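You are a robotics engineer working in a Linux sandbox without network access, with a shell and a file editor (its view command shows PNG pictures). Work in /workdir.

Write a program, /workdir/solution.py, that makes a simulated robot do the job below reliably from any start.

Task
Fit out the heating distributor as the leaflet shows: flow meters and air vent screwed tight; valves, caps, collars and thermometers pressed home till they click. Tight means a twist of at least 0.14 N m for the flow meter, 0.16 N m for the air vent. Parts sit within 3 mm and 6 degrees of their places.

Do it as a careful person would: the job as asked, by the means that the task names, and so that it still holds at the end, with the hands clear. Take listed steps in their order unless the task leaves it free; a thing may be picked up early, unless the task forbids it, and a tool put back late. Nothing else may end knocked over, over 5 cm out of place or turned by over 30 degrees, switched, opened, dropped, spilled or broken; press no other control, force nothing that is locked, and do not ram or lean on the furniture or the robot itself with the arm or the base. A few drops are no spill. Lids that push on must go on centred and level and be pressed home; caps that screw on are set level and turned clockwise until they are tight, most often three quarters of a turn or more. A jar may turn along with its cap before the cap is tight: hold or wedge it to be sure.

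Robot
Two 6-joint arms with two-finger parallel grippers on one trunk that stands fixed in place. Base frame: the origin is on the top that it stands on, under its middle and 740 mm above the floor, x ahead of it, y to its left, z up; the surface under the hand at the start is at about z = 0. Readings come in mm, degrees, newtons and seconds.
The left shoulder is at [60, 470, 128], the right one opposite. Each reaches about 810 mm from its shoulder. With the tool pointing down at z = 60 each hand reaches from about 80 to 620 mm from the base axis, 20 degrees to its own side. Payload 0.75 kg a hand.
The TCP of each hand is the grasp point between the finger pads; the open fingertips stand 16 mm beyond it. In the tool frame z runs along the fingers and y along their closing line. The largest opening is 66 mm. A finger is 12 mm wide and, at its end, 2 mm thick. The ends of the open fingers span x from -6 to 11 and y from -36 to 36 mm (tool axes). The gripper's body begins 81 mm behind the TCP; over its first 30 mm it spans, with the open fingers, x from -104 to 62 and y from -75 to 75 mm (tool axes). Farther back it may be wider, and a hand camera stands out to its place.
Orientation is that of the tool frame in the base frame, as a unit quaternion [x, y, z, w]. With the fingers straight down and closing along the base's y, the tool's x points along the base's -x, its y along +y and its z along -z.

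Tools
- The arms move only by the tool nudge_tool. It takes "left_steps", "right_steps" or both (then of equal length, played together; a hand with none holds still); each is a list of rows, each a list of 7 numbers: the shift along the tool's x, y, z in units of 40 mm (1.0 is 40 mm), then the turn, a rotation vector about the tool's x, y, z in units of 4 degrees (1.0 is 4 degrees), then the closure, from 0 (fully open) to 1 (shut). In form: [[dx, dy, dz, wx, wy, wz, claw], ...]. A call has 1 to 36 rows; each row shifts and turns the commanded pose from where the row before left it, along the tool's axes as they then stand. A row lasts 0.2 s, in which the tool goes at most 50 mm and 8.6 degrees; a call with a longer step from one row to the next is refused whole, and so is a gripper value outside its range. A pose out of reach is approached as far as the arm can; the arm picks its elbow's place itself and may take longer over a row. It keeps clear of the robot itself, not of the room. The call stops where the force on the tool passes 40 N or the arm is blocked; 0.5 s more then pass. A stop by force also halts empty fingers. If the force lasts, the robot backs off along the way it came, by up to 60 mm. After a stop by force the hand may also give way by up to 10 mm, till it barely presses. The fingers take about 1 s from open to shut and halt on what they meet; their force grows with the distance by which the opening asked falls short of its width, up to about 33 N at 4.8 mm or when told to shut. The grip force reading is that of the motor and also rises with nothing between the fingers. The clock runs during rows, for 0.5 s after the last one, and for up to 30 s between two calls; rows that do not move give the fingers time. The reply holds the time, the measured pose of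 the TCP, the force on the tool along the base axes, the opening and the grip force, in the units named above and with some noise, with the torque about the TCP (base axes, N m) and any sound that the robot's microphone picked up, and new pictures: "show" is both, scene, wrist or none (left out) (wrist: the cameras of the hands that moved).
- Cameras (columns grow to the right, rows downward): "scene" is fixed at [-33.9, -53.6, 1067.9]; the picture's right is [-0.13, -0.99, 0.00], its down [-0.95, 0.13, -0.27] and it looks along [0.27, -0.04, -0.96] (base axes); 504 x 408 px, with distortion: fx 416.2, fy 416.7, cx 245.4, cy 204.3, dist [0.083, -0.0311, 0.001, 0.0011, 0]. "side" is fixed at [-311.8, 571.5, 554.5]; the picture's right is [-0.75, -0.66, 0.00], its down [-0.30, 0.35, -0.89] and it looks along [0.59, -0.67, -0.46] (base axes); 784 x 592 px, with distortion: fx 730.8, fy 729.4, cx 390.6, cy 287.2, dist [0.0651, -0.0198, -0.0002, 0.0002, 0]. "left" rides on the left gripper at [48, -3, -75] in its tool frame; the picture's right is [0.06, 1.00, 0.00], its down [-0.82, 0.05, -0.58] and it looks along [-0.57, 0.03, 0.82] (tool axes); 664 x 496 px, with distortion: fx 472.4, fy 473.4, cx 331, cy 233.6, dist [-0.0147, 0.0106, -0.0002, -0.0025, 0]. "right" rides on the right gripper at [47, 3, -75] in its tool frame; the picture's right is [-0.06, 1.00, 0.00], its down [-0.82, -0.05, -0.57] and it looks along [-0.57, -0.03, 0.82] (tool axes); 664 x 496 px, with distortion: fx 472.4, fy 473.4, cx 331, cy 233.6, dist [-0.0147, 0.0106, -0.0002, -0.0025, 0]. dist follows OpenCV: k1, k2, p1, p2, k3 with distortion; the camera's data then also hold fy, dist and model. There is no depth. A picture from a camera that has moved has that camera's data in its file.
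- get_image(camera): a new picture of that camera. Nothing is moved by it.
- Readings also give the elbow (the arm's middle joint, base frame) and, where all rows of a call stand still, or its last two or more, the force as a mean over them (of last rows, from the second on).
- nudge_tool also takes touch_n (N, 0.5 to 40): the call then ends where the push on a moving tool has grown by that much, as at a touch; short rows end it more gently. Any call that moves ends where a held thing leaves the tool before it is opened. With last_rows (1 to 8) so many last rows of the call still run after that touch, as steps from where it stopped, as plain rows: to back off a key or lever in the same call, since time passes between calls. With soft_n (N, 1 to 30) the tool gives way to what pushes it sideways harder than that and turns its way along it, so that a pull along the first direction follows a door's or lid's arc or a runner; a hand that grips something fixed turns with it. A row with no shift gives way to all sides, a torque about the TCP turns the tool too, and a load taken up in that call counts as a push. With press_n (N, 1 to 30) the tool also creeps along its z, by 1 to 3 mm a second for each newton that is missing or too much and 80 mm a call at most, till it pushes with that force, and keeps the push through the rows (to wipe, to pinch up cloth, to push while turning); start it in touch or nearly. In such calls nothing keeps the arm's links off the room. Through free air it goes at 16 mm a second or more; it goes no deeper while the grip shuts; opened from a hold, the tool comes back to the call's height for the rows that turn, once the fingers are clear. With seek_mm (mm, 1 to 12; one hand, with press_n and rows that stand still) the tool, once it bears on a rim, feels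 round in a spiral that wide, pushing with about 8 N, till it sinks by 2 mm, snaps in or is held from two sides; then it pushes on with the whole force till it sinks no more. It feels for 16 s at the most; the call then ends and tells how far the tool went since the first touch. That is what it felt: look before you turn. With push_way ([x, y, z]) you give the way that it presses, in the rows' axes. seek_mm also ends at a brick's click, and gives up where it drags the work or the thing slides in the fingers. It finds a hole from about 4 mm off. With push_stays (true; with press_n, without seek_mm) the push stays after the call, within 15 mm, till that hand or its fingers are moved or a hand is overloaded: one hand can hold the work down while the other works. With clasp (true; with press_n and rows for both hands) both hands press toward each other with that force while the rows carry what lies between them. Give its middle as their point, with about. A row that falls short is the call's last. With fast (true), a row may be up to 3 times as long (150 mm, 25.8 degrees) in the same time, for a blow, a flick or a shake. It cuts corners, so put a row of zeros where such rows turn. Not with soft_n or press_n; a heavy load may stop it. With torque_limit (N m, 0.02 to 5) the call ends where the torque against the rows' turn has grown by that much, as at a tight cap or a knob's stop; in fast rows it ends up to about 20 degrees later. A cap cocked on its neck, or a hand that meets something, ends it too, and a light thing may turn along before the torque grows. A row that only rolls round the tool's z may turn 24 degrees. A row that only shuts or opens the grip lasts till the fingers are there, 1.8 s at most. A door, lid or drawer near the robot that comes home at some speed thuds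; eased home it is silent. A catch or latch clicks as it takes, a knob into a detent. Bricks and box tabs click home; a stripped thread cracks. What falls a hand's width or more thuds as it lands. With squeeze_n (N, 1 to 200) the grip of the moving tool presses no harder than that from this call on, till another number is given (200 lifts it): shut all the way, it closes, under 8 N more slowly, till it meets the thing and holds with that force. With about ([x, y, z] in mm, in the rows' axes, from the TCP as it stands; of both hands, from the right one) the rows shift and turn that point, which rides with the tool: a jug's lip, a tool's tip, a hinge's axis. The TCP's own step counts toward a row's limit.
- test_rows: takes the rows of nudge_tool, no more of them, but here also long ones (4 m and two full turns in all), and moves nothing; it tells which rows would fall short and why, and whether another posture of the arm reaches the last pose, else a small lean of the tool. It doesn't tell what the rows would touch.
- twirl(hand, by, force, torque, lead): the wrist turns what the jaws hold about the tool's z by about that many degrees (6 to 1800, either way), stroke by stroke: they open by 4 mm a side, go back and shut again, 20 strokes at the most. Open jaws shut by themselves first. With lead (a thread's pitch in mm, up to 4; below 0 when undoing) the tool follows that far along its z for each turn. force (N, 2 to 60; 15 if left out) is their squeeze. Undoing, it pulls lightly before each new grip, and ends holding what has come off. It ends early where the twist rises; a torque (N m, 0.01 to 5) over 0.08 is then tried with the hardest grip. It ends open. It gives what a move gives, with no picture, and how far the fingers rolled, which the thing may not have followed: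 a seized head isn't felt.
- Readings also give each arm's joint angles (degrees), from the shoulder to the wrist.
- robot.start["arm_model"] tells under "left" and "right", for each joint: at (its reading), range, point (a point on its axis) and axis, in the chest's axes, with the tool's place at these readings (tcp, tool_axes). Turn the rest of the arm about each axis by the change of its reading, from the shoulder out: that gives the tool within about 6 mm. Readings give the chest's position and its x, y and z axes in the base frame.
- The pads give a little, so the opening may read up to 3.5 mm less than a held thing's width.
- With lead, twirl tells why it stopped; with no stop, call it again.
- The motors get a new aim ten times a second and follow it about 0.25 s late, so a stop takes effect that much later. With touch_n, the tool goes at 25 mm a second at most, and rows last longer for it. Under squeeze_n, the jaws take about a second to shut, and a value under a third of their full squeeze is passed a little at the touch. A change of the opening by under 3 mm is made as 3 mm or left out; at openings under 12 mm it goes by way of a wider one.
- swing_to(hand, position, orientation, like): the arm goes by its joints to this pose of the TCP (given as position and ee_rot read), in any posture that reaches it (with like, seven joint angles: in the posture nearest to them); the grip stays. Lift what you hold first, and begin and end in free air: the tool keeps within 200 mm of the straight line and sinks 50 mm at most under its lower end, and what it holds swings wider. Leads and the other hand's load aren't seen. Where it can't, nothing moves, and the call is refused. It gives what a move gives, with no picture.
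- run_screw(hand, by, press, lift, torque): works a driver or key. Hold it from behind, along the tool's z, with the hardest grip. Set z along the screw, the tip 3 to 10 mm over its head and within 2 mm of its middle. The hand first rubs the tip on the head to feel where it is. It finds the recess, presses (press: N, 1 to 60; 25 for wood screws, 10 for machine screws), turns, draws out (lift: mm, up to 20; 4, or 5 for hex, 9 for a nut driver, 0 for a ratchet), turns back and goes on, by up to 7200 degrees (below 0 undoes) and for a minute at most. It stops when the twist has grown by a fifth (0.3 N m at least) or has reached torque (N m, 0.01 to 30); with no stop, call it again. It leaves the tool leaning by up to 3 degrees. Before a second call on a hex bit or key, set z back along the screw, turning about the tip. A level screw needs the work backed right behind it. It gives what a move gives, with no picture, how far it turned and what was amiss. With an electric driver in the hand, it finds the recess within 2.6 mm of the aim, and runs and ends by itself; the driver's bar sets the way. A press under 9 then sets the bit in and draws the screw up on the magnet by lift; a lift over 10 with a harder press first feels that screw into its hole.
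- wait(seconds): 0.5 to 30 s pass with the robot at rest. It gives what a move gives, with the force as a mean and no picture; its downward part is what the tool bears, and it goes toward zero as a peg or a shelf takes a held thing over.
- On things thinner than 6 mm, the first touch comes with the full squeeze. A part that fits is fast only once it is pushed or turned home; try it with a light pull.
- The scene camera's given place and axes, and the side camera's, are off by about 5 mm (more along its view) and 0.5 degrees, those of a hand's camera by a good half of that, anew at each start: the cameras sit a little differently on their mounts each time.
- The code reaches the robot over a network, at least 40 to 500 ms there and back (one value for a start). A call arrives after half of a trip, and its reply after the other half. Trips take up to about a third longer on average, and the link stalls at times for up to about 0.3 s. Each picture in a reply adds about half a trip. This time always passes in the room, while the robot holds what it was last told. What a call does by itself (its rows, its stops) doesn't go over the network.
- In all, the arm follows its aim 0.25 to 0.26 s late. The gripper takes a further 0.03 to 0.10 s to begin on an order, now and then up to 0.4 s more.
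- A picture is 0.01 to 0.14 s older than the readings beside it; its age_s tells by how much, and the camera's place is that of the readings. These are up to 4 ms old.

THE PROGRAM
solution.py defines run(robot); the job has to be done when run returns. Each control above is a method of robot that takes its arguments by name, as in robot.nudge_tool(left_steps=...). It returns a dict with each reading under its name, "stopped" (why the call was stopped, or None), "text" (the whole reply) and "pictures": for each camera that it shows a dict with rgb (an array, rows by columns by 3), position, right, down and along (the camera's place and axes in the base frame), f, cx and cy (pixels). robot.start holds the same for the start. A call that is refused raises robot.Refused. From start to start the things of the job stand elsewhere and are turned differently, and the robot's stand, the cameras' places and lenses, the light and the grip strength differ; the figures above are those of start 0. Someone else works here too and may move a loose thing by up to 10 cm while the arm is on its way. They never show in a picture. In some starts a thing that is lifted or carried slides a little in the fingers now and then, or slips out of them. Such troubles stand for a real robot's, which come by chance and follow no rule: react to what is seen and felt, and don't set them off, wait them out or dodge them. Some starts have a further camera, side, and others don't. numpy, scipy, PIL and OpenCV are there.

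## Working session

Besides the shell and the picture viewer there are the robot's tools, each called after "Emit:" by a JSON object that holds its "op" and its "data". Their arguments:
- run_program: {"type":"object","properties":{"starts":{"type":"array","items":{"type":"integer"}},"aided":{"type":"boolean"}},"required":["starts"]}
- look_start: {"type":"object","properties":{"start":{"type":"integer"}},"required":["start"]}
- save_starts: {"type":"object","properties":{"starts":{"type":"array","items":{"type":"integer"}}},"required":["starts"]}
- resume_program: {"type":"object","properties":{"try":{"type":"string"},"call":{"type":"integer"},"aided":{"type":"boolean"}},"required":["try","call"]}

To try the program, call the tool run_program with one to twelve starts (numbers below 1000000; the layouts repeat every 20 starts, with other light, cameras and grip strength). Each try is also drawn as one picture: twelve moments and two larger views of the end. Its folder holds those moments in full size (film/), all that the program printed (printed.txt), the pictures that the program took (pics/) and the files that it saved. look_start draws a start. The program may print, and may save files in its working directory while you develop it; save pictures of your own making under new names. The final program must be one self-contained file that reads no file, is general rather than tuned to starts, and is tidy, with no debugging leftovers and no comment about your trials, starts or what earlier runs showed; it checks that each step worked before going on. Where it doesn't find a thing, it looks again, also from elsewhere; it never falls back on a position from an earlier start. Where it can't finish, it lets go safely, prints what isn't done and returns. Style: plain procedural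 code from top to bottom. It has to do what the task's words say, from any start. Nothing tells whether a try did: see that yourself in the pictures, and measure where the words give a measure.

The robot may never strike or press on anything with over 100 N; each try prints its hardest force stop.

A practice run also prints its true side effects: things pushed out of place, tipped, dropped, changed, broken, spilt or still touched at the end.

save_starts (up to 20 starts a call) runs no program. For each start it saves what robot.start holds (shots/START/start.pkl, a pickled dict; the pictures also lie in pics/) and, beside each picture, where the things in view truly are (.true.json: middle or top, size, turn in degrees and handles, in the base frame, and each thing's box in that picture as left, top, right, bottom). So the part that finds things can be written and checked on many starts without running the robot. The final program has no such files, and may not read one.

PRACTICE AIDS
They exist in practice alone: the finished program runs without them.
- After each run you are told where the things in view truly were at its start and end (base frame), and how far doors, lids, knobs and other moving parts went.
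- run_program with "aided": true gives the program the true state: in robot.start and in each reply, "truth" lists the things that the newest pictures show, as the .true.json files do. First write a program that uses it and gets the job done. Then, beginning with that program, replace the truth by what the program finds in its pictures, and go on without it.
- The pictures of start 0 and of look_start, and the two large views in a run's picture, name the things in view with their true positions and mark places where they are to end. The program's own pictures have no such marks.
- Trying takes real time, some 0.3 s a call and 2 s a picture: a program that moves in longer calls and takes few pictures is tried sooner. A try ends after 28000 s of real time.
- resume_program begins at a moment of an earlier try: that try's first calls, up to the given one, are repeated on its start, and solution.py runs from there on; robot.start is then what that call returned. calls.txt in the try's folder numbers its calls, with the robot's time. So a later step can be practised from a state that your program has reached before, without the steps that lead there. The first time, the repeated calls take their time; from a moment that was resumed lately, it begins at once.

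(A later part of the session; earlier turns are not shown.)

```bash
cd /workdir; cat src/d_arm.py src/e_vision.py
```

```text
# ---------------------------------------------------------------- arms

AXES = np.degrees([(0, 0, 1), (0, 1, 0), (0, 1, 0), (0, 0, 1), (0, 1, 0), (0, 0, 1)])
FRICTION = np.radians([0.14, 0.35, 0.2, 0.12, 0.14, 0.18])   # lag of each joint behind its command
DRAG = np.radians([0, 0.075, 0.055, 0.1, 0.25, 0])           # further lag for each N m of gravity
SAG = np.radians([0, 0.15, 0.045, 0.3, 0.3, 0])              # how far each N m of gravity pulls a joint along
COMPLIANCE = np.radians([0, 0.216, 0.252, 0, 1.54, 0])       # how far a command lies ahead for each N m that it pushes
LOWEST = np.radians([-150, -80, 16, -140, 14, -165])
HIGHEST = np.radians([150, 75, 158, 140, 120, 165])


def make_arm(robot, side):
    model = robot.start["arm_model"][side]
    shoulder, elbow, wrist = np.array(model["point"])[[1, 3, 5]]
    links = [0, length(elbow - shoulder), length(wrist - elbow), 0, length(model["tcp"] - wrist), 0]
    arm = Record(side=side, shoulder=shoulder + robot.start["chest position"], links=links,
                 errors=np.zeros(19), sense=np.zeros(6), claw=0.0, held=None, parked=False, clicks=0)
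    read(arm, robot.start)
    arm.aim = arm.q + lead(arm, arm.q)
    picture = robot.start["pictures"][side]
    lens = pose(picture["position"])
    lens[:3, :3] = Rotation.from_matrix(np.transpose([picture[k] for k in ("right", "down", "along")])).as_matrix()
    arm.drawn_mount = inverse(frames(arm, arm.q)[-1]) @ lens
    return arm


def frames(arm, q):
    """The pose at each joint, from the waist out; the last one is the tool's."""
    T, out = pose(arm.shoulder), []
    for angle, axis, link in zip(q, AXES, arm.links):
        T = T @ pose(turn=axis * angle)
        out.append(T)
        T = T.copy()
        T[:3, 3] += link * T[:3, 2]
    return out


def joints(arm, T):
    """The joint angles that give the tool this pose; a pose out of reach gives a straight elbow."""
    _, upper, fore, _, hand, _ = arm.links
    wrist = T[:3, 3] - hand * T[:3, 2] - arm.shoulder
    span = length(wrist)
    waist = np.arctan2(wrist[1], wrist[0])
    bend = np.arccos(np.clip((span ** 2 - upper ** 2 - fore ** 2) / (2 * upper * fore), -1, 1))
    lean = np.arccos(wrist[2] / span) - np.arctan2(fore * np.sin(bend), upper + fore * np.cos(bend))
    R = leaning((0, 0, 0), np.degrees(waist), np.degrees(lean + bend))[:3, :3].T @ T[:3, :3]
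    return np.array([waist, lean, bend, np.arctan2(R[1, 2], R[0, 2]), np.arccos(np.clip(R[2, 2], -1, 1)),
                     np.arctan2(R[2, 1], -R[2, 0])])


def within_limits(q):
    return bool(np.all((q > LOWEST) & (q < HIGHEST)))


def leverage(links, point):
    """The torque on each joint (N m) of one newton that pulls a point down."""
    return -1e-3 * np.cross(links[np.arange(6), :3, AXES.argmax(1)], point - links[:, :3, 3])[:, 2]


def gravity(arm, q):
    """The torque of the arm's weight on each joint."""
    links = np.array(frames(arm, q))
    return 9.81 * (leverage(links, links[4, :3, 3]) + 0.9 * leverage(links, along(links[5], -90)[:3, 3]))


def lead(arm, q):
    """How far the command has to lie ahead of joints that last moved in the sense arm.sense."""
    load = gravity(arm, q)
    return arm.sense * (FRICTION + DRAG * np.abs(load)) - SAG * load


def misreading(arm, q):
    """True joint angles less those that are read: a fixed part, and a part that grows with the load."""
    return np.radians(arm.errors[:6] + np.r_[0, arm.errors[6:10], 0] * gravity(arm, q))


def tool(arm, q=None):
    """Where the tool truly is at these joint readings."""
    q = arm.q if q is None else q
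    return pose(arm.errors[10:13]) @ frames(arm, q + misreading(arm, q))[-1]


def mount(arm):
    """The hand camera's pose in the tool frame."""
    return moved(arm.drawn_mount, arm.errors[13:19])


def readings_for(arm, T):
    """The joint readings at which the tool truly has this pose."""
    q = joints(arm, pose(-arm.errors[10:13]) @ T)
    return q - misreading(arm, q - misreading(arm, q))


def read(arm, reply):
    T = pose(reply[arm.side + "_position"])
    T[:3, :3] = Rotation.from_quat(reply[arm.side + "_ee_rot"]).as_matrix()
    arm.q, arm.gap = joints(arm, T), reply[arm.side + "_finger_gap"]
    arm.twist = -T[:3, 2] @ reply[arm.side + "_moment"]


def send(robot, arm, steps, **options):
    """Play steps (shift and turn along the tool's axes) with the present closure."""
    rows = [[*map(float, np.divide(step, (40, 40, 40, 4, 4, 4))), arm.claw] for step in steps]
    reply = robot.nudge_tool(**{arm.side + "_steps": rows}, **options)
    read(arm, reply)
    arm.parked = False
    arm.clicks += "snap" in reply.get("heard", "")
    if reply["stopped"]:
        arm.sense = np.zeros(6)
        arm.aim = arm.q + lead(arm, arm.q)
    return reply


def steer(robot, arm, aims, show="none", **options):
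    """Command these joint angles one after the other, each in as few rows as it takes."""
    poses = [frames(arm, arm.aim)[-1]]
    for before, aim in zip([arm.aim, *aims], aims):
        step = difference(poses[-1], frames(arm, aim)[-1])
        rows = int(max(length(step[:3]) / 46, length(step[3:]) / 8)) + 1
        poses += [frames(arm, q)[-1] for q in np.linspace(before, aim, rows + 1)[1:]]
    steps = [difference(np.eye(4), inverse(A) @ B) for A, B in zip(poses, poses[1:])]
    arm.aim = aims[-1]
    for first in range(0, len(steps), 36):
        reply = send(robot, arm, steps[first:first + 36], show=show if first + 36 >= len(steps) else "none", **options)
        if reply["stopped"]:
            break
    return reply


def follow(robot, arm, path, free=True, **options):
    """Lead the joints through these readings. After a move in free air the lag is known anew."""
    aims, before = [], arm.q
    for q in path:
        moving = np.abs(q - before) > np.radians(0.06)
        arm.sense, before = np.where(moving, np.sign(q - before), arm.sense), np.where(moving, q, before)
        aims.append(q + lead(arm, q))
    reply = steer(robot, arm, aims, **options)
    if free and not reply["stopped"]:
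        arm.aim = arm.q + lead(arm, arm.q)
    return reply


def relax(robot, arm):
    """Take the strain out of the joints where they stand."""
    arm.sense = np.zeros(6)
    steer(robot, arm, list(np.linspace(arm.aim, arm.q + lead(arm, arm.q), 3)[1:]))


def joint_line(arm, start, end, pace=26):
    """Evenly turning joints, eased at both ends, with the tool going at most pace mm a row."""
    poses = [frames(arm, q)[-1] for q in np.linspace(start, end, 7)]
    steps = np.array([difference(A, B) for A, B in zip(poses, poses[1:])])
    rows = 6 * max(length(steps[:, :3]).max() / pace, length(steps[:, 3:]).max() / 6.5)
    count = int(np.ceil(rows)) + 2
    speeds = np.minimum(1, (np.minimum(np.arange(count), np.arange(count)[::-1]) + 1) / 3)
    return list(start + (np.cumsum(speeds) / speeds.sum())[:, None] * (end - start))


def straight_line(arm, start, end, pace):
    """The joint readings that take the tool straight from one pose to another."""
    step = difference(start, end)
    count = max(1, int(np.ceil(max(length(step[:3]) / pace, length(step[3:]) / 4))))
    return [readings_for(arm, moved(start, step * (k + 1) / count)) for k in range(count)]


def unhindered(reply):
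    if reply["stopped"]:
        raise Setback("the arm was stopped: " + reply["stopped"])
    return reply


def glide(robot, arm, goal, pace=8, **options):
    return unhindered(follow(robot, arm, straight_line(arm, tool(arm), goal, pace), **options))


def run_up(arm, goal, onward):
    """Readings that end just short of a pose, with each joint's friction taken up for the move that follows."""
    q = readings_for(arm, goal)
    sense = np.where(readings_for(arm, onward) > q - 1e-3, 1, -1)
    return [q - sense * share * np.radians([0.5, 0.4, 0.5, 0.8, 0.8, 0.8]) for share in (1, 0.7, 0.4, 0.4, 0.4)]


def dipped(arm, q, depth):
    """Joint readings with the tool that much lower, by a turn of the shoulder alone."""
    return q + np.eye(6)[1] * depth / length((tool(arm, q)[:3, 3] - arm.shoulder)[:2])


def dip(robot, arm, depth, pace=6):
    arm.aim = arm.q + lead(arm, arm.q)
    path = np.linspace(arm.q, dipped(arm, arm.q, depth), int(abs(depth) / pace) + 3)[1:]
    return unhindered(follow(robot, arm, list(path)))


def open_to(arm, gap):
    """Set the opening that the fingers take in the next move."""
    arm.claw = float(np.clip(1 - gap / WIDEST, 0, 1))


def set_gap(robot, arm, gap, **options):
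    open_to(arm, gap)
    return send(robot, arm, np.zeros((1, 6)), **options)


# ---------------------------------------------------------------- pictures

FAINT_EDGE = 0.1
BLURS = np.geomspace(4, 1.5, 5)
NUDGES = np.array([(x, y, 0, 0, 0, 0) for x, y in product(range(-12, 13, 3), repeat=2)], float)
GLARE = 0.8         # how much white counts as brass on a polished part


def look(robot, arm):
    return view_in(arm, send(robot, arm, np.zeros((1, 6)), show="wrist"))


def view_in(arm, reply):
    """The picture of the hand's camera in a reply, with the posture at which it was taken."""
    return make_view(arm, reply["pictures"][arm.side])


def make_view(arm, picture):
    K = np.array([[picture["f"], 0, picture["cx"]], [0, picture.get("fy", picture["f"]), picture["cy"]], [0, 0, 1]])
    lens = np.array(picture.get("dist", np.zeros(5)), float)
    rgb = blurred(cv2.undistort(np.ascontiguousarray(picture["rgb"]), K, lens).astype(np.float32), 0.7) + 14
    opponents = np.float32([(0.33, 0.33, 0.33), (0.65, 0.65, -1.3), (1.3, -1.3, 0)])
    dx, dy = (cv2.Sobel(rgb, cv2.CV_32F, *order, scale=0.25) / blurred(rgb, 5) @ opponents.T for order in ((1, 0), (0, 1)))
    doubled = np.dstack([(dx * dx - dy * dy).sum(2), (2 * dx * dy).sum(2)])      # each edge's direction, as twice its angle
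    grain, light = doubled / (length(doubled)[..., None] + FAINT_EDGE ** 2), np.log(rgb).mean(2)
    return Record(arm=arm, q=arm.q, gap=arm.gap, K=K, light=light, dx=dx, dy=dy, colours=colour_maps(rgb, light),
                  grains=[blurred(grain, blur) for blur in BLURS])


def blurred(image, sigma):
    return cv2.GaussianBlur(image, (0, 0), sigma)


def colour_maps(rgb, light):
    """For each colour, how surely each pixel has it."""
    r, g, b = np.moveaxis(np.log(rgb), 2, 0)
    usual = np.percentile(light, 70)
    colours = np.zeros((6,) + light.shape, np.float32)
    colours[BRASS] = ramp(2 * g - r - b, 0.22, 0.42) * ramp(r - b, 0.3, 0.5)
    colours[RED] = ramp(r - g - np.abs(g - b), 0.2, 0.4)
    colours[BLUE] = ramp(2 * b - r - g, 0.52, 0.78)
    grey = 1 - colours.max(0)
    colours[BLACK] = grey * ramp(usual - light, 0.4, 0.6)
    colours[WHITE] = grey * ramp(light - usual, 0.05, 0.25) * ramp(np.abs(r - b), 0.4, 0.25)
    return colours


def camera(view):
    return tool(view.arm, view.q) @ mount(view.arm)


def project(view, eye, points):
    local = (points - eye[:3, 3]) @ eye[:3, :3]
    return local[..., :2] / np.maximum(local[..., 2:], 1) * view.K[[0, 1], [0, 1]] + view.K[:2, 2]


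def sample(image, pixels):
    """The image at these pixels, and zero beyond its border."""
    flat = pixels.reshape(-1, 2).astype(np.float32)
    padded = np.vstack([flat, np.zeros((512 - len(flat) % 512, 2), np.float32)]).reshape(-1, 512, 2)
    values = cv2.remap(image, padded, None, cv2.INTER_LINEAR)
    return values.reshape(-1, *image.shape[2:])[:len(flat)].reshape(pixels.shape[:-1] + image.shape[2:])


def entries(solids, source, targets, inset=0.0):
    """At what share of the way from the source to each target each solid is entered (inf if it is missed)."""
    way = (targets - source)[:, None] + 1e-9
    offset = source[:2] - solids[:, :2]
    a, b = (way[..., :2] ** 2).sum(-1), (offset * way[..., :2]).sum(-1)
    root = np.sqrt(np.maximum(b * b - a * ((offset ** 2).sum(-1) - (solids[:, 4] - inset) ** 2), 0))
    ends = (solids[:, 2] + inset - source[2]) / way[..., 2], (solids[:, 3] - inset - source[2]) / way[..., 2]
    enter = np.maximum((-b - root) / a, np.minimum(*ends))
    return np.where((np.minimum((-b + root) / a, np.maximum(*ends)) > enter) & (enter > 0), enter, np.inf)


def finger_faces():
    corners = [(x, y, z) for z, x0, x1, y0, y1 in FINGER[:4] for x in (x0, x1) for y in (y0, y1)]
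    return ConvexHull(corners).equations


FINGER_FACES = finger_faces()


def in_sight(view, eye, points, things):
    """Which points lie in the picture and behind neither a finger nor one of the things."""
    pixels = project(view, eye, points)
    seen = np.all((pixels > 6) & (pixels < np.subtract(view.light.shape[::-1], 7)), axis=1)
    for other in things:
        inward = inverse(other.pose)
        shares = entries(other.shape.solids, apply(inward, eye[:3, 3]), apply(inward, points), 0.3)
        seen &= shares.min(1, initial=np.inf) > 1
    to_tool = mount(view.arm) @ inverse(eye)
    for flip in ((1, 1, 1), (1, -1, 1)):
        source, targets = (apply(to_tool, p) * flip - (0, view.gap / 2, 0) for p in (eye[:3, 3], points))
        outside = FINGER_FACES[:, :3] @ source + FINGER_FACES[:, 3] - 0.8
        rate = (targets - source) @ FINGER_FACES[:, :3].T + 1e-9
        crossing = -outside / rate
        seen &= np.where(rate < 0, crossing, 0).max(1) > np.minimum(np.where(rate > 0, crossing, 1).min(1), 1)
    return seen


def outline(item, eye):
    """Points on a thing's edges and on its contour as seen from the eye, and the edges' directions there."""
    source = apply(inverse(item.pose), eye[:3, 3])
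    points, ways, lines = [], [], list(item.shape.lines)
    for x, y, z, radius in item.shape.rings:
        angles = np.linspace(0, 2 * np.pi, int(8 + 2.5 * radius), endpoint=False)
        points.append(np.c_[x + radius * np.cos(angles), y + radius * np.sin(angles), np.full_like(angles, z)])
        ways.append(np.c_[-np.sin(angles), np.cos(angles), 0 * angles])
    for x, y, low, high, radius, _ in item.shape.solids:
        away = source[:2] - (x, y)
        if length(away) > radius and high - low > 3:
            for angle in np.arctan2(away[1], away[0]) + np.arccos(radius / length(away)) * np.array([1, -1]):
                lines.append([(x + radius * np.cos(angle), y + radius * np.sin(angle), z) for z in (low, high)])
    for start, end in np.array(lines).reshape(-1, 2, 3):
        points.append(np.linspace(start, end, int(length(end - start) / 2) + 3)[1:-1])
        ways.append(np.tile(unit(end - start), (len(points[-1]), 1)))
    return apply(item.pose, np.vstack(points)), np.vstack(ways) @ item.pose[:3, :3].T


def visible_edges(view, eye, item, others):
    """The visible edge points of a thing, and the edges' normals in the picture."""
    points, ways = outline(item, eye)
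    seen = in_sight(view, eye, points, [item] + others)
    return points[seen], normals(view, eye, points[seen], ways[seen])


def normals(view, eye, points, ways):
    return unit(project(view, eye, points + 0.1 * ways) - project(view, eye, points))[:, ::-1] * (1, -1)


def patches(view, eye, item, others):
    """Points that show each of a thing's colours, and points just beside it that should not, with weights."""
    inward, painted = inverse(item.pose), item.shape.painted
    source = apply(inward, eye[:3, 3])
    sizes = painted[:, 4] * (2 * painted[:, 4] + painted[:, 3] - painted[:, 2])
    chosen = painted[RANDOM.choice(len(painted), 500, p=sizes / sizes.sum())]
    angles, radii = RANDOM.uniform(0, 2 * np.pi, 500), (chosen[:, 4] + 6) * np.sqrt(RANDOM.random(500))
    targets = np.c_[chosen[:, 0] + radii * np.cos(angles), chosen[:, 1] + radii * np.sin(angles),
                    RANDOM.uniform(chosen[:, 2] - 6, chosen[:, 3] + 6)]
    shares = entries(painted, source, targets)
    hit = np.isfinite(shares.min(1))
    points = apply(item.pose, source + np.where(hit, shares.min(1), 1)[:, None] * (targets - source))
    shown = np.where(hit, painted[shares.argmin(1), 5], PLAIN).astype(int)
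    seen = in_sight(view, eye, points, others)
    weights = np.zeros((500, 6), np.float32)
    for colour in set(shown[seen]) - {PLAIN}:
        inside, beside = seen & (shown == colour), seen & ~hit
        share = np.sqrt(inside.sum())
        weights[inside, colour] = share / inside.sum()
        weights[beside, colour] = -0.7 * share / max(beside.sum(), 1)
    weights /= max(weights[weights > 0].sum(), 1e-6)
    weights[:, WHITE] += GLARE * np.maximum(weights[:, BRASS], 0) * (item.shape.name == "valve insert")
    used = weights.any(1)
    return points[used], weights[used]


def displaced(points, centre, changes):
    """The points under each of many changes of pose about a centre."""
    turns = Rotation.from_rotvec(changes[:, 3:], degrees=True).as_matrix()
    return (points - centre) @ turns.transpose(0, 2, 1) + (centre + changes[:, None, :3])


def colour_match(view, eye, points, weights):
    pixels = project(view, eye, points)
    return sum(sample(view.colours[colour], pixels) @ weights[:, colour]
               for colour in np.flatnonzero(weights.any(0))) + np.zeros(points.shape[:-2])


def hunt(view, item, others, spread, rounds):
    """Move a thing to where colours and edges fit best nearby. The spread is a 6 x 6 root of its covariance."""
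    eye, scope = camera(view), spread
    for level in np.linspace(0, len(BLURS) - 1, rounds).round().astype(int):
        changes, centre = np.vstack([np.zeros(6), RANDOM.normal(size=(300, 6)) @ scope.T]), item.pose[:3, 3]
        points, weights = patches(view, eye, item, others)
        scores = colour_match(view, eye, displaced(points, centre, changes), weights)
        points, across = (part[::2] for part in visible_edges(view, eye, item, others))
        doubled = np.c_[across[:, 0] ** 2 - across[:, 1] ** 2, 2 * across[:, 0] * across[:, 1]]
        found = sample(view.grains[level], project(view, eye, displaced(points, centre, changes)))
        scores += BLURS[level] / 2 * (found * doubled).sum((1, 2)) / (len(points) + 10)
        best = changes[np.argsort(-scores)[:20]]
        item.pose = moved(item.pose, best[:10].mean(0))
        scope = np.linalg.cholesky(0.7 * np.cov(best.T) + 0.25 * scope @ scope.T + 1e-6 * np.eye(6))


def nearest_edges(view, pixels, across, reach):
    """How far along each normal the nearest plain edge lies, and how much that is worth."""
    steps = np.arange(-int(2.5 * reach) - 2, int(2.5 * reach) + 3)
    beside = np.array([-1.5, 0, 1.5])[:, None, None, None] * (across[:, ::-1] * (1, -1))[:, None]
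    lines = pixels[:, None] + steps[:, None] * across[:, None] + beside
    slope = length(sample(view.dx, lines).mean(0) * across[:, None, :1] + sample(view.dy, lines).mean(0) * across[:, None, 1:])
    before, here, after = slope[:, :-2], slope[:, 1:-1], slope[:, 2:]
    worth = (here >= before) * (here > after) * here ** 2 / (here ** 2 + FAINT_EDGE ** 2) * (0.7 + 0.3 * here / (here + 0.3))
    best = np.arange(len(pixels)), (worth * np.exp(-steps[1:-1] ** 2 / (2 * reach ** 2))).argmax(1)
    peak = np.clip(0.5 * (before - after)[best] / np.minimum((before - 2 * here + after)[best], -1e-6), -1, 1)
    offsets = steps[1:-1][best[1]] + peak
    return offsets, worth[best] / (1 + (offsets / (0.6 * reach)) ** 2)


def snap(view, edges, at, expected, spread, reach=3.0):
    """Refine a pose on the edges that edges(eye, pose) gives. The answer holds the pose, how well
    the edges fit (0 to 1), and what the picture tells about the pose."""
    eye, prior = camera(view), np.linalg.inv(spread @ spread.T)
    for width in np.geomspace(reach, 1.5, 8):
        points, across = edges(eye, at)
        pixels = project(view, eye, points)
        offsets, worth = nearest_edges(view, pixels, across, width)
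        rates = ((project(view, eye, displaced(points, at[:3, 3], np.eye(6) * 0.01)) - pixels) * across).sum(2) * 100
        information, pull = (rates * worth) @ rates.T / 4, (rates * worth) @ offsets / 4
        at = moved(at, np.linalg.solve(information + prior, pull - prior @ difference(expected, at)))
    return Record(pose=at, quality=worth.sum() / (len(worth) + 3), information=information)


def fit(view, item, others, expected, spread, reach=3.0):
    return snap(view, lambda eye, at: visible_edges(view, eye, thing(item.shape, at), others), item.pose, expected, spread, reach)


def best_nudge(view, eye, item, others, nudges):
    """How well a thing's colours show, at best, when it is shifted a little; and the pose for that."""
    points, weights = patches(view, eye, item, others)
    scores = colour_match(view, eye, displaced(points, item.pose[:3, 3], nudges), weights)
    return scores.max(), moved(item.pose, nudges[scores.argmax()])


def refit(view, item, others, spread, tries=6):
    """Find a thing again near where it was, from several guesses. The answer tells whether it is truly there."""
    results = []
    for count in range(tries):
        guess = thing(item.shape, moved(item.pose, spread @ RANDOM.normal(size=6) * (count > 0)))
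        hunt(view, guess, others, spread * (0.5 if count else 1), 5)
        found = fit(view, guess, others, item.pose, spread)
        colour = best_nudge(view, camera(view), thing(item.shape, found.pose), others, NUDGES / 12)[0]
        surprise = length(np.linalg.solve(spread, difference(item.pose, found.pose)))
        results.append((found.quality + 0.2 * colour - 0.002 * surprise ** 2, found.pose, found.quality, colour))
    _, item.pose, item.quality, item.colour = max(results, key=lambda result: result[0])
    return item.quality > 0.27 and item.colour > 0.3


def spread_of(shift, turn, axes=np.eye(4)):
    """Standard deviations along and about the axes of a pose, as a root of their covariance."""
    return np.kron(np.eye(2), axes[:3, :3]) * np.r_[np.broadcast_to(shift, 3), np.broadcast_to(turn, 3)]
```

```bash
cd /workdir; cat src/f_room.py src/g_calib.py src/h_survey.py
```

```text
# ---------------------------------------------------------------- keeping clear

# Boxes (low and high corner) that the hands stay out of: round the robot's trunk, behind the trays, and the bars.
ROOM = np.array([[(-200, -70, 0), (70, 70, 900)], [(475, -900, 0), (900, 900, 420)]])
BARS = np.array([[(-60, -156, -90), (60, 156, BAR_TOP - MIDDLE)], [(-80, -100, -90), (80, 100, 6 - MIDDLE)]])
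WALL_CORNER = np.array([(435, -900, 0), (900, -445, 900)])       # its y is reckoned from the middle of the bench
LIFTS = [(7, 0), (3, -10), (15, 0), (8, -25), (28, 8), (20, -35), (45, 25), (60, 45)]       # shoulder back, elbow bent
ARM_BASE = shape("arm base", [(0, 0, -128, 90, 115, PLAIN)], [])


def finger_points():
    heights = np.r_[17, 14, 10:-73:-6]
    x0, x1, y0, y1 = (np.interp(-heights, -FINGER[:, 0], column) for column in FINGER.T[1:])
    return np.vstack([np.c_[x0 + share * (x1 - x0), y, heights] for share in np.linspace(0, 1, 4) for y in (y0, y1)])


def palm_points():
    points = []
    for low, high in PALM:
        grid = np.array(list(product(*(np.linspace(a, b, int((b - a) / 13) + 2) for a, b in zip(low, high)))))
        points.append(grid[np.any((grid == low) | (grid == high), axis=1)])
    return np.vstack(points)


FINGER_POINTS, PALM_POINTS = finger_points(), palm_points()


def rim_points(item, levels=2):
    """Points round each solid of a thing, at so many heights."""
    angles = np.linspace(0, 2 * np.pi, 10, endpoint=False)
    return apply(item.pose, [(x + radius * np.cos(a), y + radius * np.sin(a), z) for x, y, low, high, radius, _
                             in item.shape.solids for z in np.linspace(low, high, levels) for a in angles])


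def outside_by(excess):
    return length(np.maximum(excess, 0)) + np.minimum(excess.max(-1), 0)


def box_distance(boxes, points):
    return outside_by(np.maximum(boxes[:, 0] - points[:, None], points[:, None] - boxes[:, 1])).min(1)


def thing_distance(item, points):
    local, solids = apply(inverse(item.pose), points)[:, None], item.shape.solids
    sideways = length(local[..., :2] - solids[:, :2]) - solids[:, 4]
    lengthways = np.maximum(solids[:, 2] - local[..., 2], local[..., 2] - solids[:, 3])
    return outside_by(np.stack([sideways, lengthways], -1)).min(1)


def floor_at(world, point):
    """The height of the tray or the bench under a point."""
    on_tray = any(np.all(np.abs(apply(inverse(tray), point)[:2]) < TRAY_SIZE) for tray in world.trays.values())
    return TRAY_FLOOR if on_tray else 0


def distance_to_room(world, points, spared=(), floor=TRAY_FLOOR):
    """How far each point is from the nearest obstacle; small things count only nearby."""
    gaps = np.minimum(points[:, 2] - floor, box_distance(np.vstack([ROOM, [WALL_CORNER + (0, world.middle, 0)]]), points))
    for arm in world.arms:
        gaps = np.minimum(gaps, thing_distance(thing(ARM_BASE, pose(arm.shoulder)), points))

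    def count(near, distance):
        if near.any():
            gaps[near] = np.minimum(gaps[near], distance(points[near]))

    beside_bars = box_distance(BARS[:1], apply(inverse(world.distributor.pose), points))
    count(beside_bars < 120, lambda some: box_distance(BARS, apply(inverse(world.distributor.pose), some)))
    count(beside_bars < 95, lambda some: thing_distance(world.distributor, some))
    for tray in world.trays.values():
        count(points[:, 2] < 40, lambda some: box_distance(TRAY_RIMS, apply(inverse(tray), some)))
    for item in world.things:
        if not any(item is other for other in spared):
            count(length(points - item.pose[:3, 3]) < item.shape.half + 45, lambda some: thing_distance(item, some))
    return gaps


def clearance(world, hand, gap, held=None, spared=(), floor=TRAY_FLOOR):
    """The room to spare round the hand and what it holds. Points far from the fingertips need more of it."""
    points = np.vstack([both_sides(FINGER_POINTS, gap), PALM_POINTS] + ([rim_points(held, 4)] if held else []))
    return (distance_to_room(world, apply(hand, points), spared, floor) - 0.04 * np.maximum(-points[:, 2], 0)).min()


def route(world, arm, start, end):
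    """A free way by the joints, with the arm lifted and drawn in as much as it needs, or None."""
    def room(q):
        return clearance(world, tool(arm, q), max(arm.gap, WIDEST * (1 - arm.claw)), arm.held)

    def needed(q):
        return min(12, *(margin + 0.1 * length(tool(arm, q)[:3, 3] - point) for point, margin in ends))

    def is_open(first, last):
        return all(room(q) >= needed(q) for q in joint_line(arm, first, last, 14)[1:])

    def detours(q):
        lifts = [q + np.radians([0, -back, bend, 0, 0, 0]) for back, bend in LIFTS]
        return [q] + [lift for lift in lifts if within_limits(lift) and is_open(q, lift)]

    ends = [(tool(arm, q)[:3, 3], room(q) - 3) for q in (start, end)]
    if is_open(start, end):
        return joint_line(arm, start, end)
    offers = [[start, up, down, end] for up, down in product(detours(start), detours(end))]
    for corners in sorted(offers, key=lambda corners: length(np.diff(corners, axis=0)[:, :3]).sum()):
        if is_open(*corners[1:3]):
            return [q for first, last in zip(corners, corners[1:]) if first is not last for q in joint_line(arm, first, last)]
    return None


def park(robot, world, arm):
    """Take an arm out of the way, over its own side of the bench."""
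    if not arm.parked:
        path = route(world, arm, arm.q, readings_for(arm, hand_pose(arm.shoulder + (230, 0, 110), 0)))
        if path is None:
            raise Setback("no free way back")
        unhindered(follow(robot, arm, path))
        arm.parked = True


def make_way(robot, world, arm):
    for other in world.arms:
        if other is not arm:
            park(robot, world, other)


def arrive(robot, world, arm, goal, onward):
    """Travel to a pose, ready to go on toward another, and take a picture there."""
    make_way(robot, world, arm)
    ending = run_up(arm, goal, onward)
    path = route(world, arm, arm.q, ending[0]) if within_limits(ending[0]) else None
    if path is None:
        raise Setback("no free way")
    return view_in(arm, unhindered(follow(robot, arm, path + ending[1:], show="wrist")))


def strain(arm, hand):
    """How awkward a pose is for the arm: near its full reach, far wound up, or with its wrist nearly straight
    or bent so far that it trembles."""
    q = joints(arm, hand)
    if not within_limits(q):
        return np.inf
    _, _, bend, roll, pitch, twist = np.degrees(q)
    wrist = 3 * ramp(-pitch, -35, -14) ** 2 + ramp(pitch, 60, 90) + (roll / 150) ** 2 + (twist / 170) ** 4
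    return 6 * ramp(-bend, -55, -15) ** 2 + wrist


def looking_at(point, distance, yaw, tilt):
    """The hand's pose from which a point shows just beyond the open fingertips."""
    return hand_pose(point, yaw, tilt) @ pose(-np.array((48, 0, -75)) - distance * np.array((-0.47, 0, 0.88)))


def view_from(robot, world, arm, point, distance, turn=0, tilt=0, margin=15):
    """Look at a point, as nearly as is safe with this tilt and this turn from the arm's own direction."""
    make_way(robot, world, arm)
    outward = bearing(point - arm.shoulder)
    offers = [(looking_at(point, distance + back, outward + turn + more_turn, tilt + more_tilt),
               (more_turn / 40) ** 2 + (more_tilt / 15) ** 2 + back / 20)
              for back, more_turn, more_tilt in product((0, 30, 70), range(-160, 181, 20), range(-30, 31, 10))]
    for cost, hand in sorted(((cost + strain(arm, hand), hand) for hand, cost in offers), key=lambda offer: offer[0]):
        if np.isfinite(cost) and clearance(world, hand, WIDEST, arm.held) > margin:
            path = route(world, arm, arm.q, readings_for(arm, hand))
            if path is not None:
                return view_in(arm, unhindered(follow(robot, arm, path + path[-1:] * 2, show="wrist")))
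    raise Setback("no place to look from")


# ---------------------------------------------------------------- calibration

# What is to be expected of an arm's errors: joints, their give under load, the arm's base, the camera's mount.
USUAL_ERRORS = np.r_[[3] * 6, 0.1, 0.2, 0.4, 0.4, [1.5] * 3, [3] * 3, [0.3] * 3]

# The looks at the distributor: how far along it, distance, turn and tilt of the hand, and the room to keep.
CALIBRATION_LOOKS = [(-40, 200, -70, -10, 30), (-30, 190, 40, 10, 25), (40, 190, 0, 25, 20), (-50, 170, 150, -50, 20),
                     (-50, 170, -110, -45, 20), (-60, 170, -60, 35, 20), (-30, 170, 80, -40, 20)]


def sight_fingers(view):
    """Where the open fingers are before the camera. They are darker than what lies behind them."""
    model = thing(shape("fingers", [], [], both_sides(FINGER_EDGES, view.gap)), tool(view.arm, view.q))
    eye, light = camera(view), blurred(view.light, 2.5)
    points, ways = outline(model, eye)
    across = normals(view, eye, points, ways)
    middles = apply(model.pose, both_sides(np.array([(3, 8, -8)]), view.gap))
    inward = project(view, eye, np.repeat(middles, len(points) // 2, axis=0)) - project(view, eye, points)
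    across *= 3 * np.sign((across * inward).sum(1))[:, None]
    shifts = np.mgrid[-8:8.1:0.8, -6:6.1:0.8, -10:10.1:1.25].reshape(3, -1).T @ model.pose[:3, :3].T
    pixels = project(view, eye, points + shifts[:, None])
    contrast = np.tanh(3 * (sample(light, pixels - across) - sample(light, pixels + across))).mean(1)

    def edges(eye, at):
        points, ways = outline(thing(model.shape, at), eye)
        return points, normals(view, eye, points, ways)

    best = pose(shifts[contrast.argmax()]) @ model.pose
    return snap(view, edges, best, best, spread_of(3, 0.2), 4)


def search_distributor(world, view):
    """The best fit of the distributor anywhere near where it is thought to be."""
    eye, fits = camera(view), []
    model = thing(world.distributor.shape, world.distributor.pose)
    changes = np.array([(x, y, z, 0, 0, yaw) for x, y, z, yaw in
                        product(range(-100, 101, 5), range(-130, 131, 5), (-16, 0, 16), range(-12, 13, 4))], float)
    points, weights = patches(Record(**{**vars(view), "gap": 1e3}), eye, model, [])
    hazy = Record(K=view.K, colours=[blurred(layer, 4) for layer in view.colours])
    scores = np.concatenate([colour_match(hazy, eye, displaced(points, model.pose[:3, 3], batch), weights)
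                             for batch in np.array_split(changes, 20)])
    for _ in range(4):
        best = changes[scores.argmax()]
        scores[length(changes[:, :2] - best[:2]) < 25] = -np.inf
        fits.append(sight_distributor(world, view, moved(model.pose, best), spread_of((4, 4, 10), 3)))
    return max(fits, key=lambda found: found.quality)


def sight_distributor(world, view, guess, spread):
    model = thing(world.distributor.shape, guess)
    hunt(view, model, [], spread, 9)
    return fit(view, model, [], model.pose, spread_of(20, 10), 4)


def find_distributor(robot, world, arm):
    """Look for the distributor from well above, and from other places if it does not show."""
    inward = -np.sign(arm.shoulder[1])
    for x, y, turn in ((0, 0, -20), (0, -60, 20), (0, 70, -20), (-60, 0, 0), (60, 0, -50)):
        point = world.distributor.pose[:3, 3] + (x, y * inward, 0)
        view = view_from(robot, world, arm, point, 270, turn * inward, 10, 50)
        found = search_distributor(world, view)
        if found.quality > 0.45:
            return view, found
    raise Setback("the distributor is not to be seen")


def keep_sighting(world, view, found, of_fingers=False):
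    """Keep a pose as the camera saw it, with the weights that it deserves."""
    slack = np.diag([0.1] * 3 + [0.3] * 3 if of_fingers else [0.35] * 3 + [0.1] * 3) ** 2
    covariance = np.linalg.inv(found.information + 1e-6 * np.eye(6)) + slack
    world.sightings.append(Record(arm=view.arm, q=view.q, seen=inverse(camera(view)) @ found.pose, of_fingers=of_fingers,
                                  weights=np.linalg.inv(np.linalg.cholesky(covariance))))


def calibrate(world):
    """Find the arms' errors and the distributor's place that agree best with all sightings."""
    def adopt(values):
        world.arms[0].errors, world.arms[1].errors, (x, y, z, yaw) = np.split(values, (19, 38))
        world.distributor.pose = pose((x, y, z), (0, 0, yaw))

    def misfit(values):
        adopt(values)
        rows = [values[:38] / np.tile(USUAL_ERRORS, 2), (values[38:] - (300, 0, MIDDLE, 0)) / (50, 80, 0.5, 8)]
        for sighting in world.sightings:
            hand = tool(sighting.arm, sighting.q)
            expected = hand if sighting.of_fingers else world.distributor.pose
            rows.append(sighting.weights @ difference(expected, hand @ mount(sighting.arm) @ sighting.seen))
        return np.concatenate(rows)

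    at = world.distributor.pose
    start = np.r_[world.arms[0].errors, world.arms[1].errors, at[:3, 3], bearing(at[:3, 0])]
    answer = least_squares(misfit, start, loss="soft_l1", f_scale=2.5, x_scale="jac", ftol=1e-4)
    adopt(answer.x)
    return np.sqrt(np.mean(answer.fun ** 2))


def calibrate_arms(robot, world):
    """Show each hand camera the distributor and its own fingers from many postures."""
    world.sightings = []
    for arm in world.arms:
        inward = -np.sign(arm.shoulder[1])
        open_to(arm, WIDEST)
        view, found = find_distributor(robot, world, arm)
        if not world.sightings:
            world.distributor.pose = found.pose
        for count, next_look in enumerate(CALIBRATION_LOOKS + [None], 1):
            fingers = sight_fingers(view)
            if fingers.quality > 0.62:
                keep_sighting(world, view, fingers, of_fingers=True)
            if found.quality > 0.45:
                keep_sighting(world, view, found)
                misfit = calibrate(world)
            if next_look:
                y, distance, turn, tilt, margin = next_look
                point = apply(world.distributor.pose, (0, y * inward, 0))
                view = view_from(robot, world, arm, point, distance, turn * inward, tilt, margin)
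                found = sight_distributor(world, view, world.distributor.pose, spread_of(6 / count, 2 / count))
        if sum(sighting.arm is arm and not sighting.of_fingers for sighting in world.sightings) < 6 or misfit > 2:
            raise Setback("the looks at the distributor do not agree")


# ---------------------------------------------------------------- finding the parts

def point_below(view, eye, pixel, height):
    ray = eye[:3, :3] @ np.linalg.solve(view.K, [*pixel, 1])
    return eye[:3, 3] + ray * (height - eye[2, 3]) / min(ray[2], -1e-6)


def paint(mask, view, eye, points, value, border=0):
    """Fill the outline of some points in a mask."""
    if ((points - eye[:3, 3]) @ eye[:3, 2]).min() > 5:
        hull = cv2.convexHull(project(view, eye, points).round().astype(np.int32))
        cv2.fillConvexPoly(mask, hull, value)
        cv2.polylines(mask, [hull], True, value, 2 * border + 1)


def rule_out(mask, view, eye, item):
    border = int(2.5 * view.K[0, 0] / length(item.pose[:3, 3] - eye[:3, 3])) + 1
    for rim in np.split(rim_points(item), len(item.shape.solids)):
        paint(mask, view, eye, rim, 0, border)


def open_ground(world, view, eye):
    """A mask of the pixels that show the table or a tray."""
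    mask = np.zeros(view.light.shape, np.uint8)
    for x, y in product(range(60, 480, 70), range(-630, 630, 70)):
        paint(mask, view, eye, np.array(list(product((x, x + 70), (y, y + 70), (20,)))), 1)
    for side in (-1, 1):
        for y in np.arange(-156, 156, 39):
            corners = product((side * 20, side * 60), (y, y + 39), (-MIDDLE, 10))
            paint(mask, view, eye, apply(world.distributor.pose, list(corners)), 0, 2)
    for finger in np.split(both_sides(FINGER_POINTS[FINGER_POINTS[:, 2] > -40], view.gap), 2):
        paint(mask, view, eye, apply(tool(view.arm, view.q), finger), 0, 4)
    return mask


def share_in_sight(view, eye, item, others):
    return in_sight(view, eye, rim_points(item), others).mean()


def neighbours(world, item):
    return [other for other in world.things if other is not item and length(other.pose[:3, 3] - item.pose[:3, 3]) < 90]


def resting_spread(item):
    """How far a resting thing may be from where it is thought to be."""
    return spread_of((2.5, 2.5, 1.5), 0.7 if abs(item.pose[2, 2]) > 0.99 else (4, 4, 8))


def guesses_at(world, view, eye, pixel, colour):
    """Things that may be what a spot of colour shows, each with how unusual it would be."""
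    guesses, floor = [], floor_at(world, point_below(view, eye, pixel, 15))
    for kind, tilt, height, colours, rarity in (rest for rest in RESTS if colour in rest[3]):
        tinted = kind.solids[kind.solids[:, 5] == colour]
        anchor = (0, 0, np.average(tinted[:, 2:4].mean(1), weights=(tinted[:, 3] - tinted[:, 2]) * tinted[:, 4]))
        tries = []
        for yaw in range(0, 360, 20) if tilt % 180 else (0,):
            at = leaning((0, 0, floor + height), yaw, tilt)
            at[:2, 3] = (point_below(view, eye, pixel, apply(at, anchor)[2]) - apply(at, anchor))[:2]
            tries.append(best_nudge(view, eye, thing(kind, at), [], NUDGES))
        tries.sort(key=lambda each: -each[0])
        other_way = [each for each in tries if each[1][:3, 2] @ tries[0][1][:3, 2] < 0.5]
        guesses += [(score - rarity, rarity, thing(kind, at)) for score, at in tries[:1] + other_way[:1]]
    guesses.sort(key=lambda guess: -guess[0])
    return [(rarity, item) for score, rarity, item in guesses[:5] if score > max(0.3, guesses[0][0] - 0.3)]


def overlap(item, other):
    return length(item.pose[:3, 3] - other.pose[:3, 3]) < 45 and min(
        thing_distance(a, apply(b.pose, [(0, 0, z) for z in b.shape.solids[:, 2:4].mean(1)])).min()
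        for a, b in ((item, other), (other, item))) < -1


def merit(world, view, item, rarity):
    """How well a thing, once fitted, explains its part of a picture; zero if it does not."""
    others = [other for other in neighbours(world, item) if not overlap(item, other)]
    refit(view, item, others, resting_spread(item), 3)
    item.share = share_in_sight(view, camera(view), item, others)
    worth = item.quality + 0.6 * item.colour - rarity - 0.2 * (1 - item.share)
    on_bench = item.pose[0, 3] < (480 if abs(item.pose[1, 3] - world.middle) < 230 else 442)
    return worth * (worth > 0.62 and item.quality > 0.27 and item.share > 0.25 and on_bench)


def survey(world, view):
    """Bring the list of loose things up to date with what a picture shows. A thing that was known stays
    unless its colours are gone, or another explains them clearly better."""
    eye = camera(view)
    mask = open_ground(world, view, eye)
    for item in list(world.things):
        others, item.merit = neighbours(world, item), np.inf
        if share_in_sight(view, eye, item, others) < 0.7:
            rule_out(mask, view, eye, item)
        elif best_nudge(view, eye, item, others, NUDGES / 3)[0] < 0.25:
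            forget(world, item)
        else:
            trial = thing(item.shape, item.pose)
            item.merit = merit(world, view, trial, 0.05 if item.shape.name == "nest" else -0.05)
            item.pose = trial.pose if item.merit else item.pose
    scale = view.K[0, 0] / max(eye[2, 3] - 20, 100)
    for colour in (RED, BLUE, BRASS, BLACK):
        spots = blurred(view.colours[colour] * mask, 3 * scale) * mask
        while spots.max() > 0.45:
            pixel = cv2.minMaxLoc(spots)[3]
            cv2.circle(spots, pixel, int(14 * scale), 0, -1)
            guesses = [(merit(world, view, item, rarity), item) for rarity, item in guesses_at(world, view, eye, pixel, colour)]
            best, item = max(guesses, key=lambda guess: guess[0], default=(0, None))
            if best and item.share < 0.55:
                rule_out(mask, view, eye, item)
            elif best:
                item.merit = best
                rivals = [other for other in world.things if overlap(item, other)]
                winner = max(rivals + [item], key=lambda each: getattr(each, "merit", 0))
                world.things = [other for other in world.things if not any(other is rival for rival in rivals)] + [winner]
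                rule_out(mask, view, eye, winner)
            spots *= mask


def forget(world, item):
    """Take a thing off the list; its nest stays."""
    world.things = [other for other in world.things if other is not item]
    if item.shape.nest:
        world.things.append(thing(item.shape.nest, pose((*item.pose[:2, 3], TRAY_FLOOR + item.shape.nest.half))))


def place_trays(world):
    """Tell where the trays are from the nests that were found."""
    nests = [item.pose[:2, 3] for item in world.things if item.shape.nest or item.shape.name == "nest"]
    for side, tray in world.trays.items():
        drawn = apply(tray, np.c_[TRAY_NESTS[side], np.zeros(len(TRAY_NESTS[side]))])

        def misses(changes):
            changes = np.insert(np.atleast_2d(changes), [2, 2, 2], 0, axis=1)
            gaps = length(displaced(drawn, tray[:3, 3], changes)[:, :, None, :2] - np.reshape(nests, (-1, 2)))
            return np.c_[gaps.min(2, initial=12), changes[:, [0, 1, 5]] / (25, 25, 5)]

        changes = np.array(list(product(range(-100, 101, 5), range(-100, 101, 5), range(-12, 13, 3))), float)
        x, y, yaw = least_squares(lambda change: misses(change)[0], changes[(misses(changes) ** 2).sum(1).argmin()]).x
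        world.trays[side] = moved(tray, (x, y, 0, 0, 0, yaw))


def survey_spot(robot, world, arm, point, distance, turn=0):
    open_to(arm, WIDEST)
    survey(world, view_from(robot, world, arm, point, distance, turn))


def survey_tray(robot, world, arm):
    for x, y in ((30, -60), (30, 60), (-60, 60), (-60, -60)):
        survey_spot(robot, world, arm, apply(world.trays[arm.side], (x, y * np.sign(arm.shoulder[1]), 10)), 290)
    place_trays(world)


def loose(world, kind):
    return [item for item in world.things if item.shape.bare is kind]


def search_for(robot, world, kind):
    """Look over the trays and the rest of the bench, again and from other sides, till such a part shows."""
    arms = sorted(world.arms, key=lambda arm: arm.side != kind.tray)
    spots = [(arms[0], x, y) for x, y in ((330, 255), (330, 375), (200, 110), (400, 110))]
    spots += [(arms[1], x, y) for x, y in ((200, 110), (400, 110), (330, 300))] + [(arms[0], 190, 280), (arms[0], 320, 500)]
    for (distance, turn), (arm, x, y) in product(((300, 0), (220, 60), (220, -60)), spots):
        if loose(world, kind):
            return
        survey_spot(robot, world, arm, np.array([x, world.middle + y * np.sign(arm.shoulder[1]), 10]), distance, turn)
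    if not loose(world, kind):
        raise Failure(f"no {kind.name} is to be found")
```

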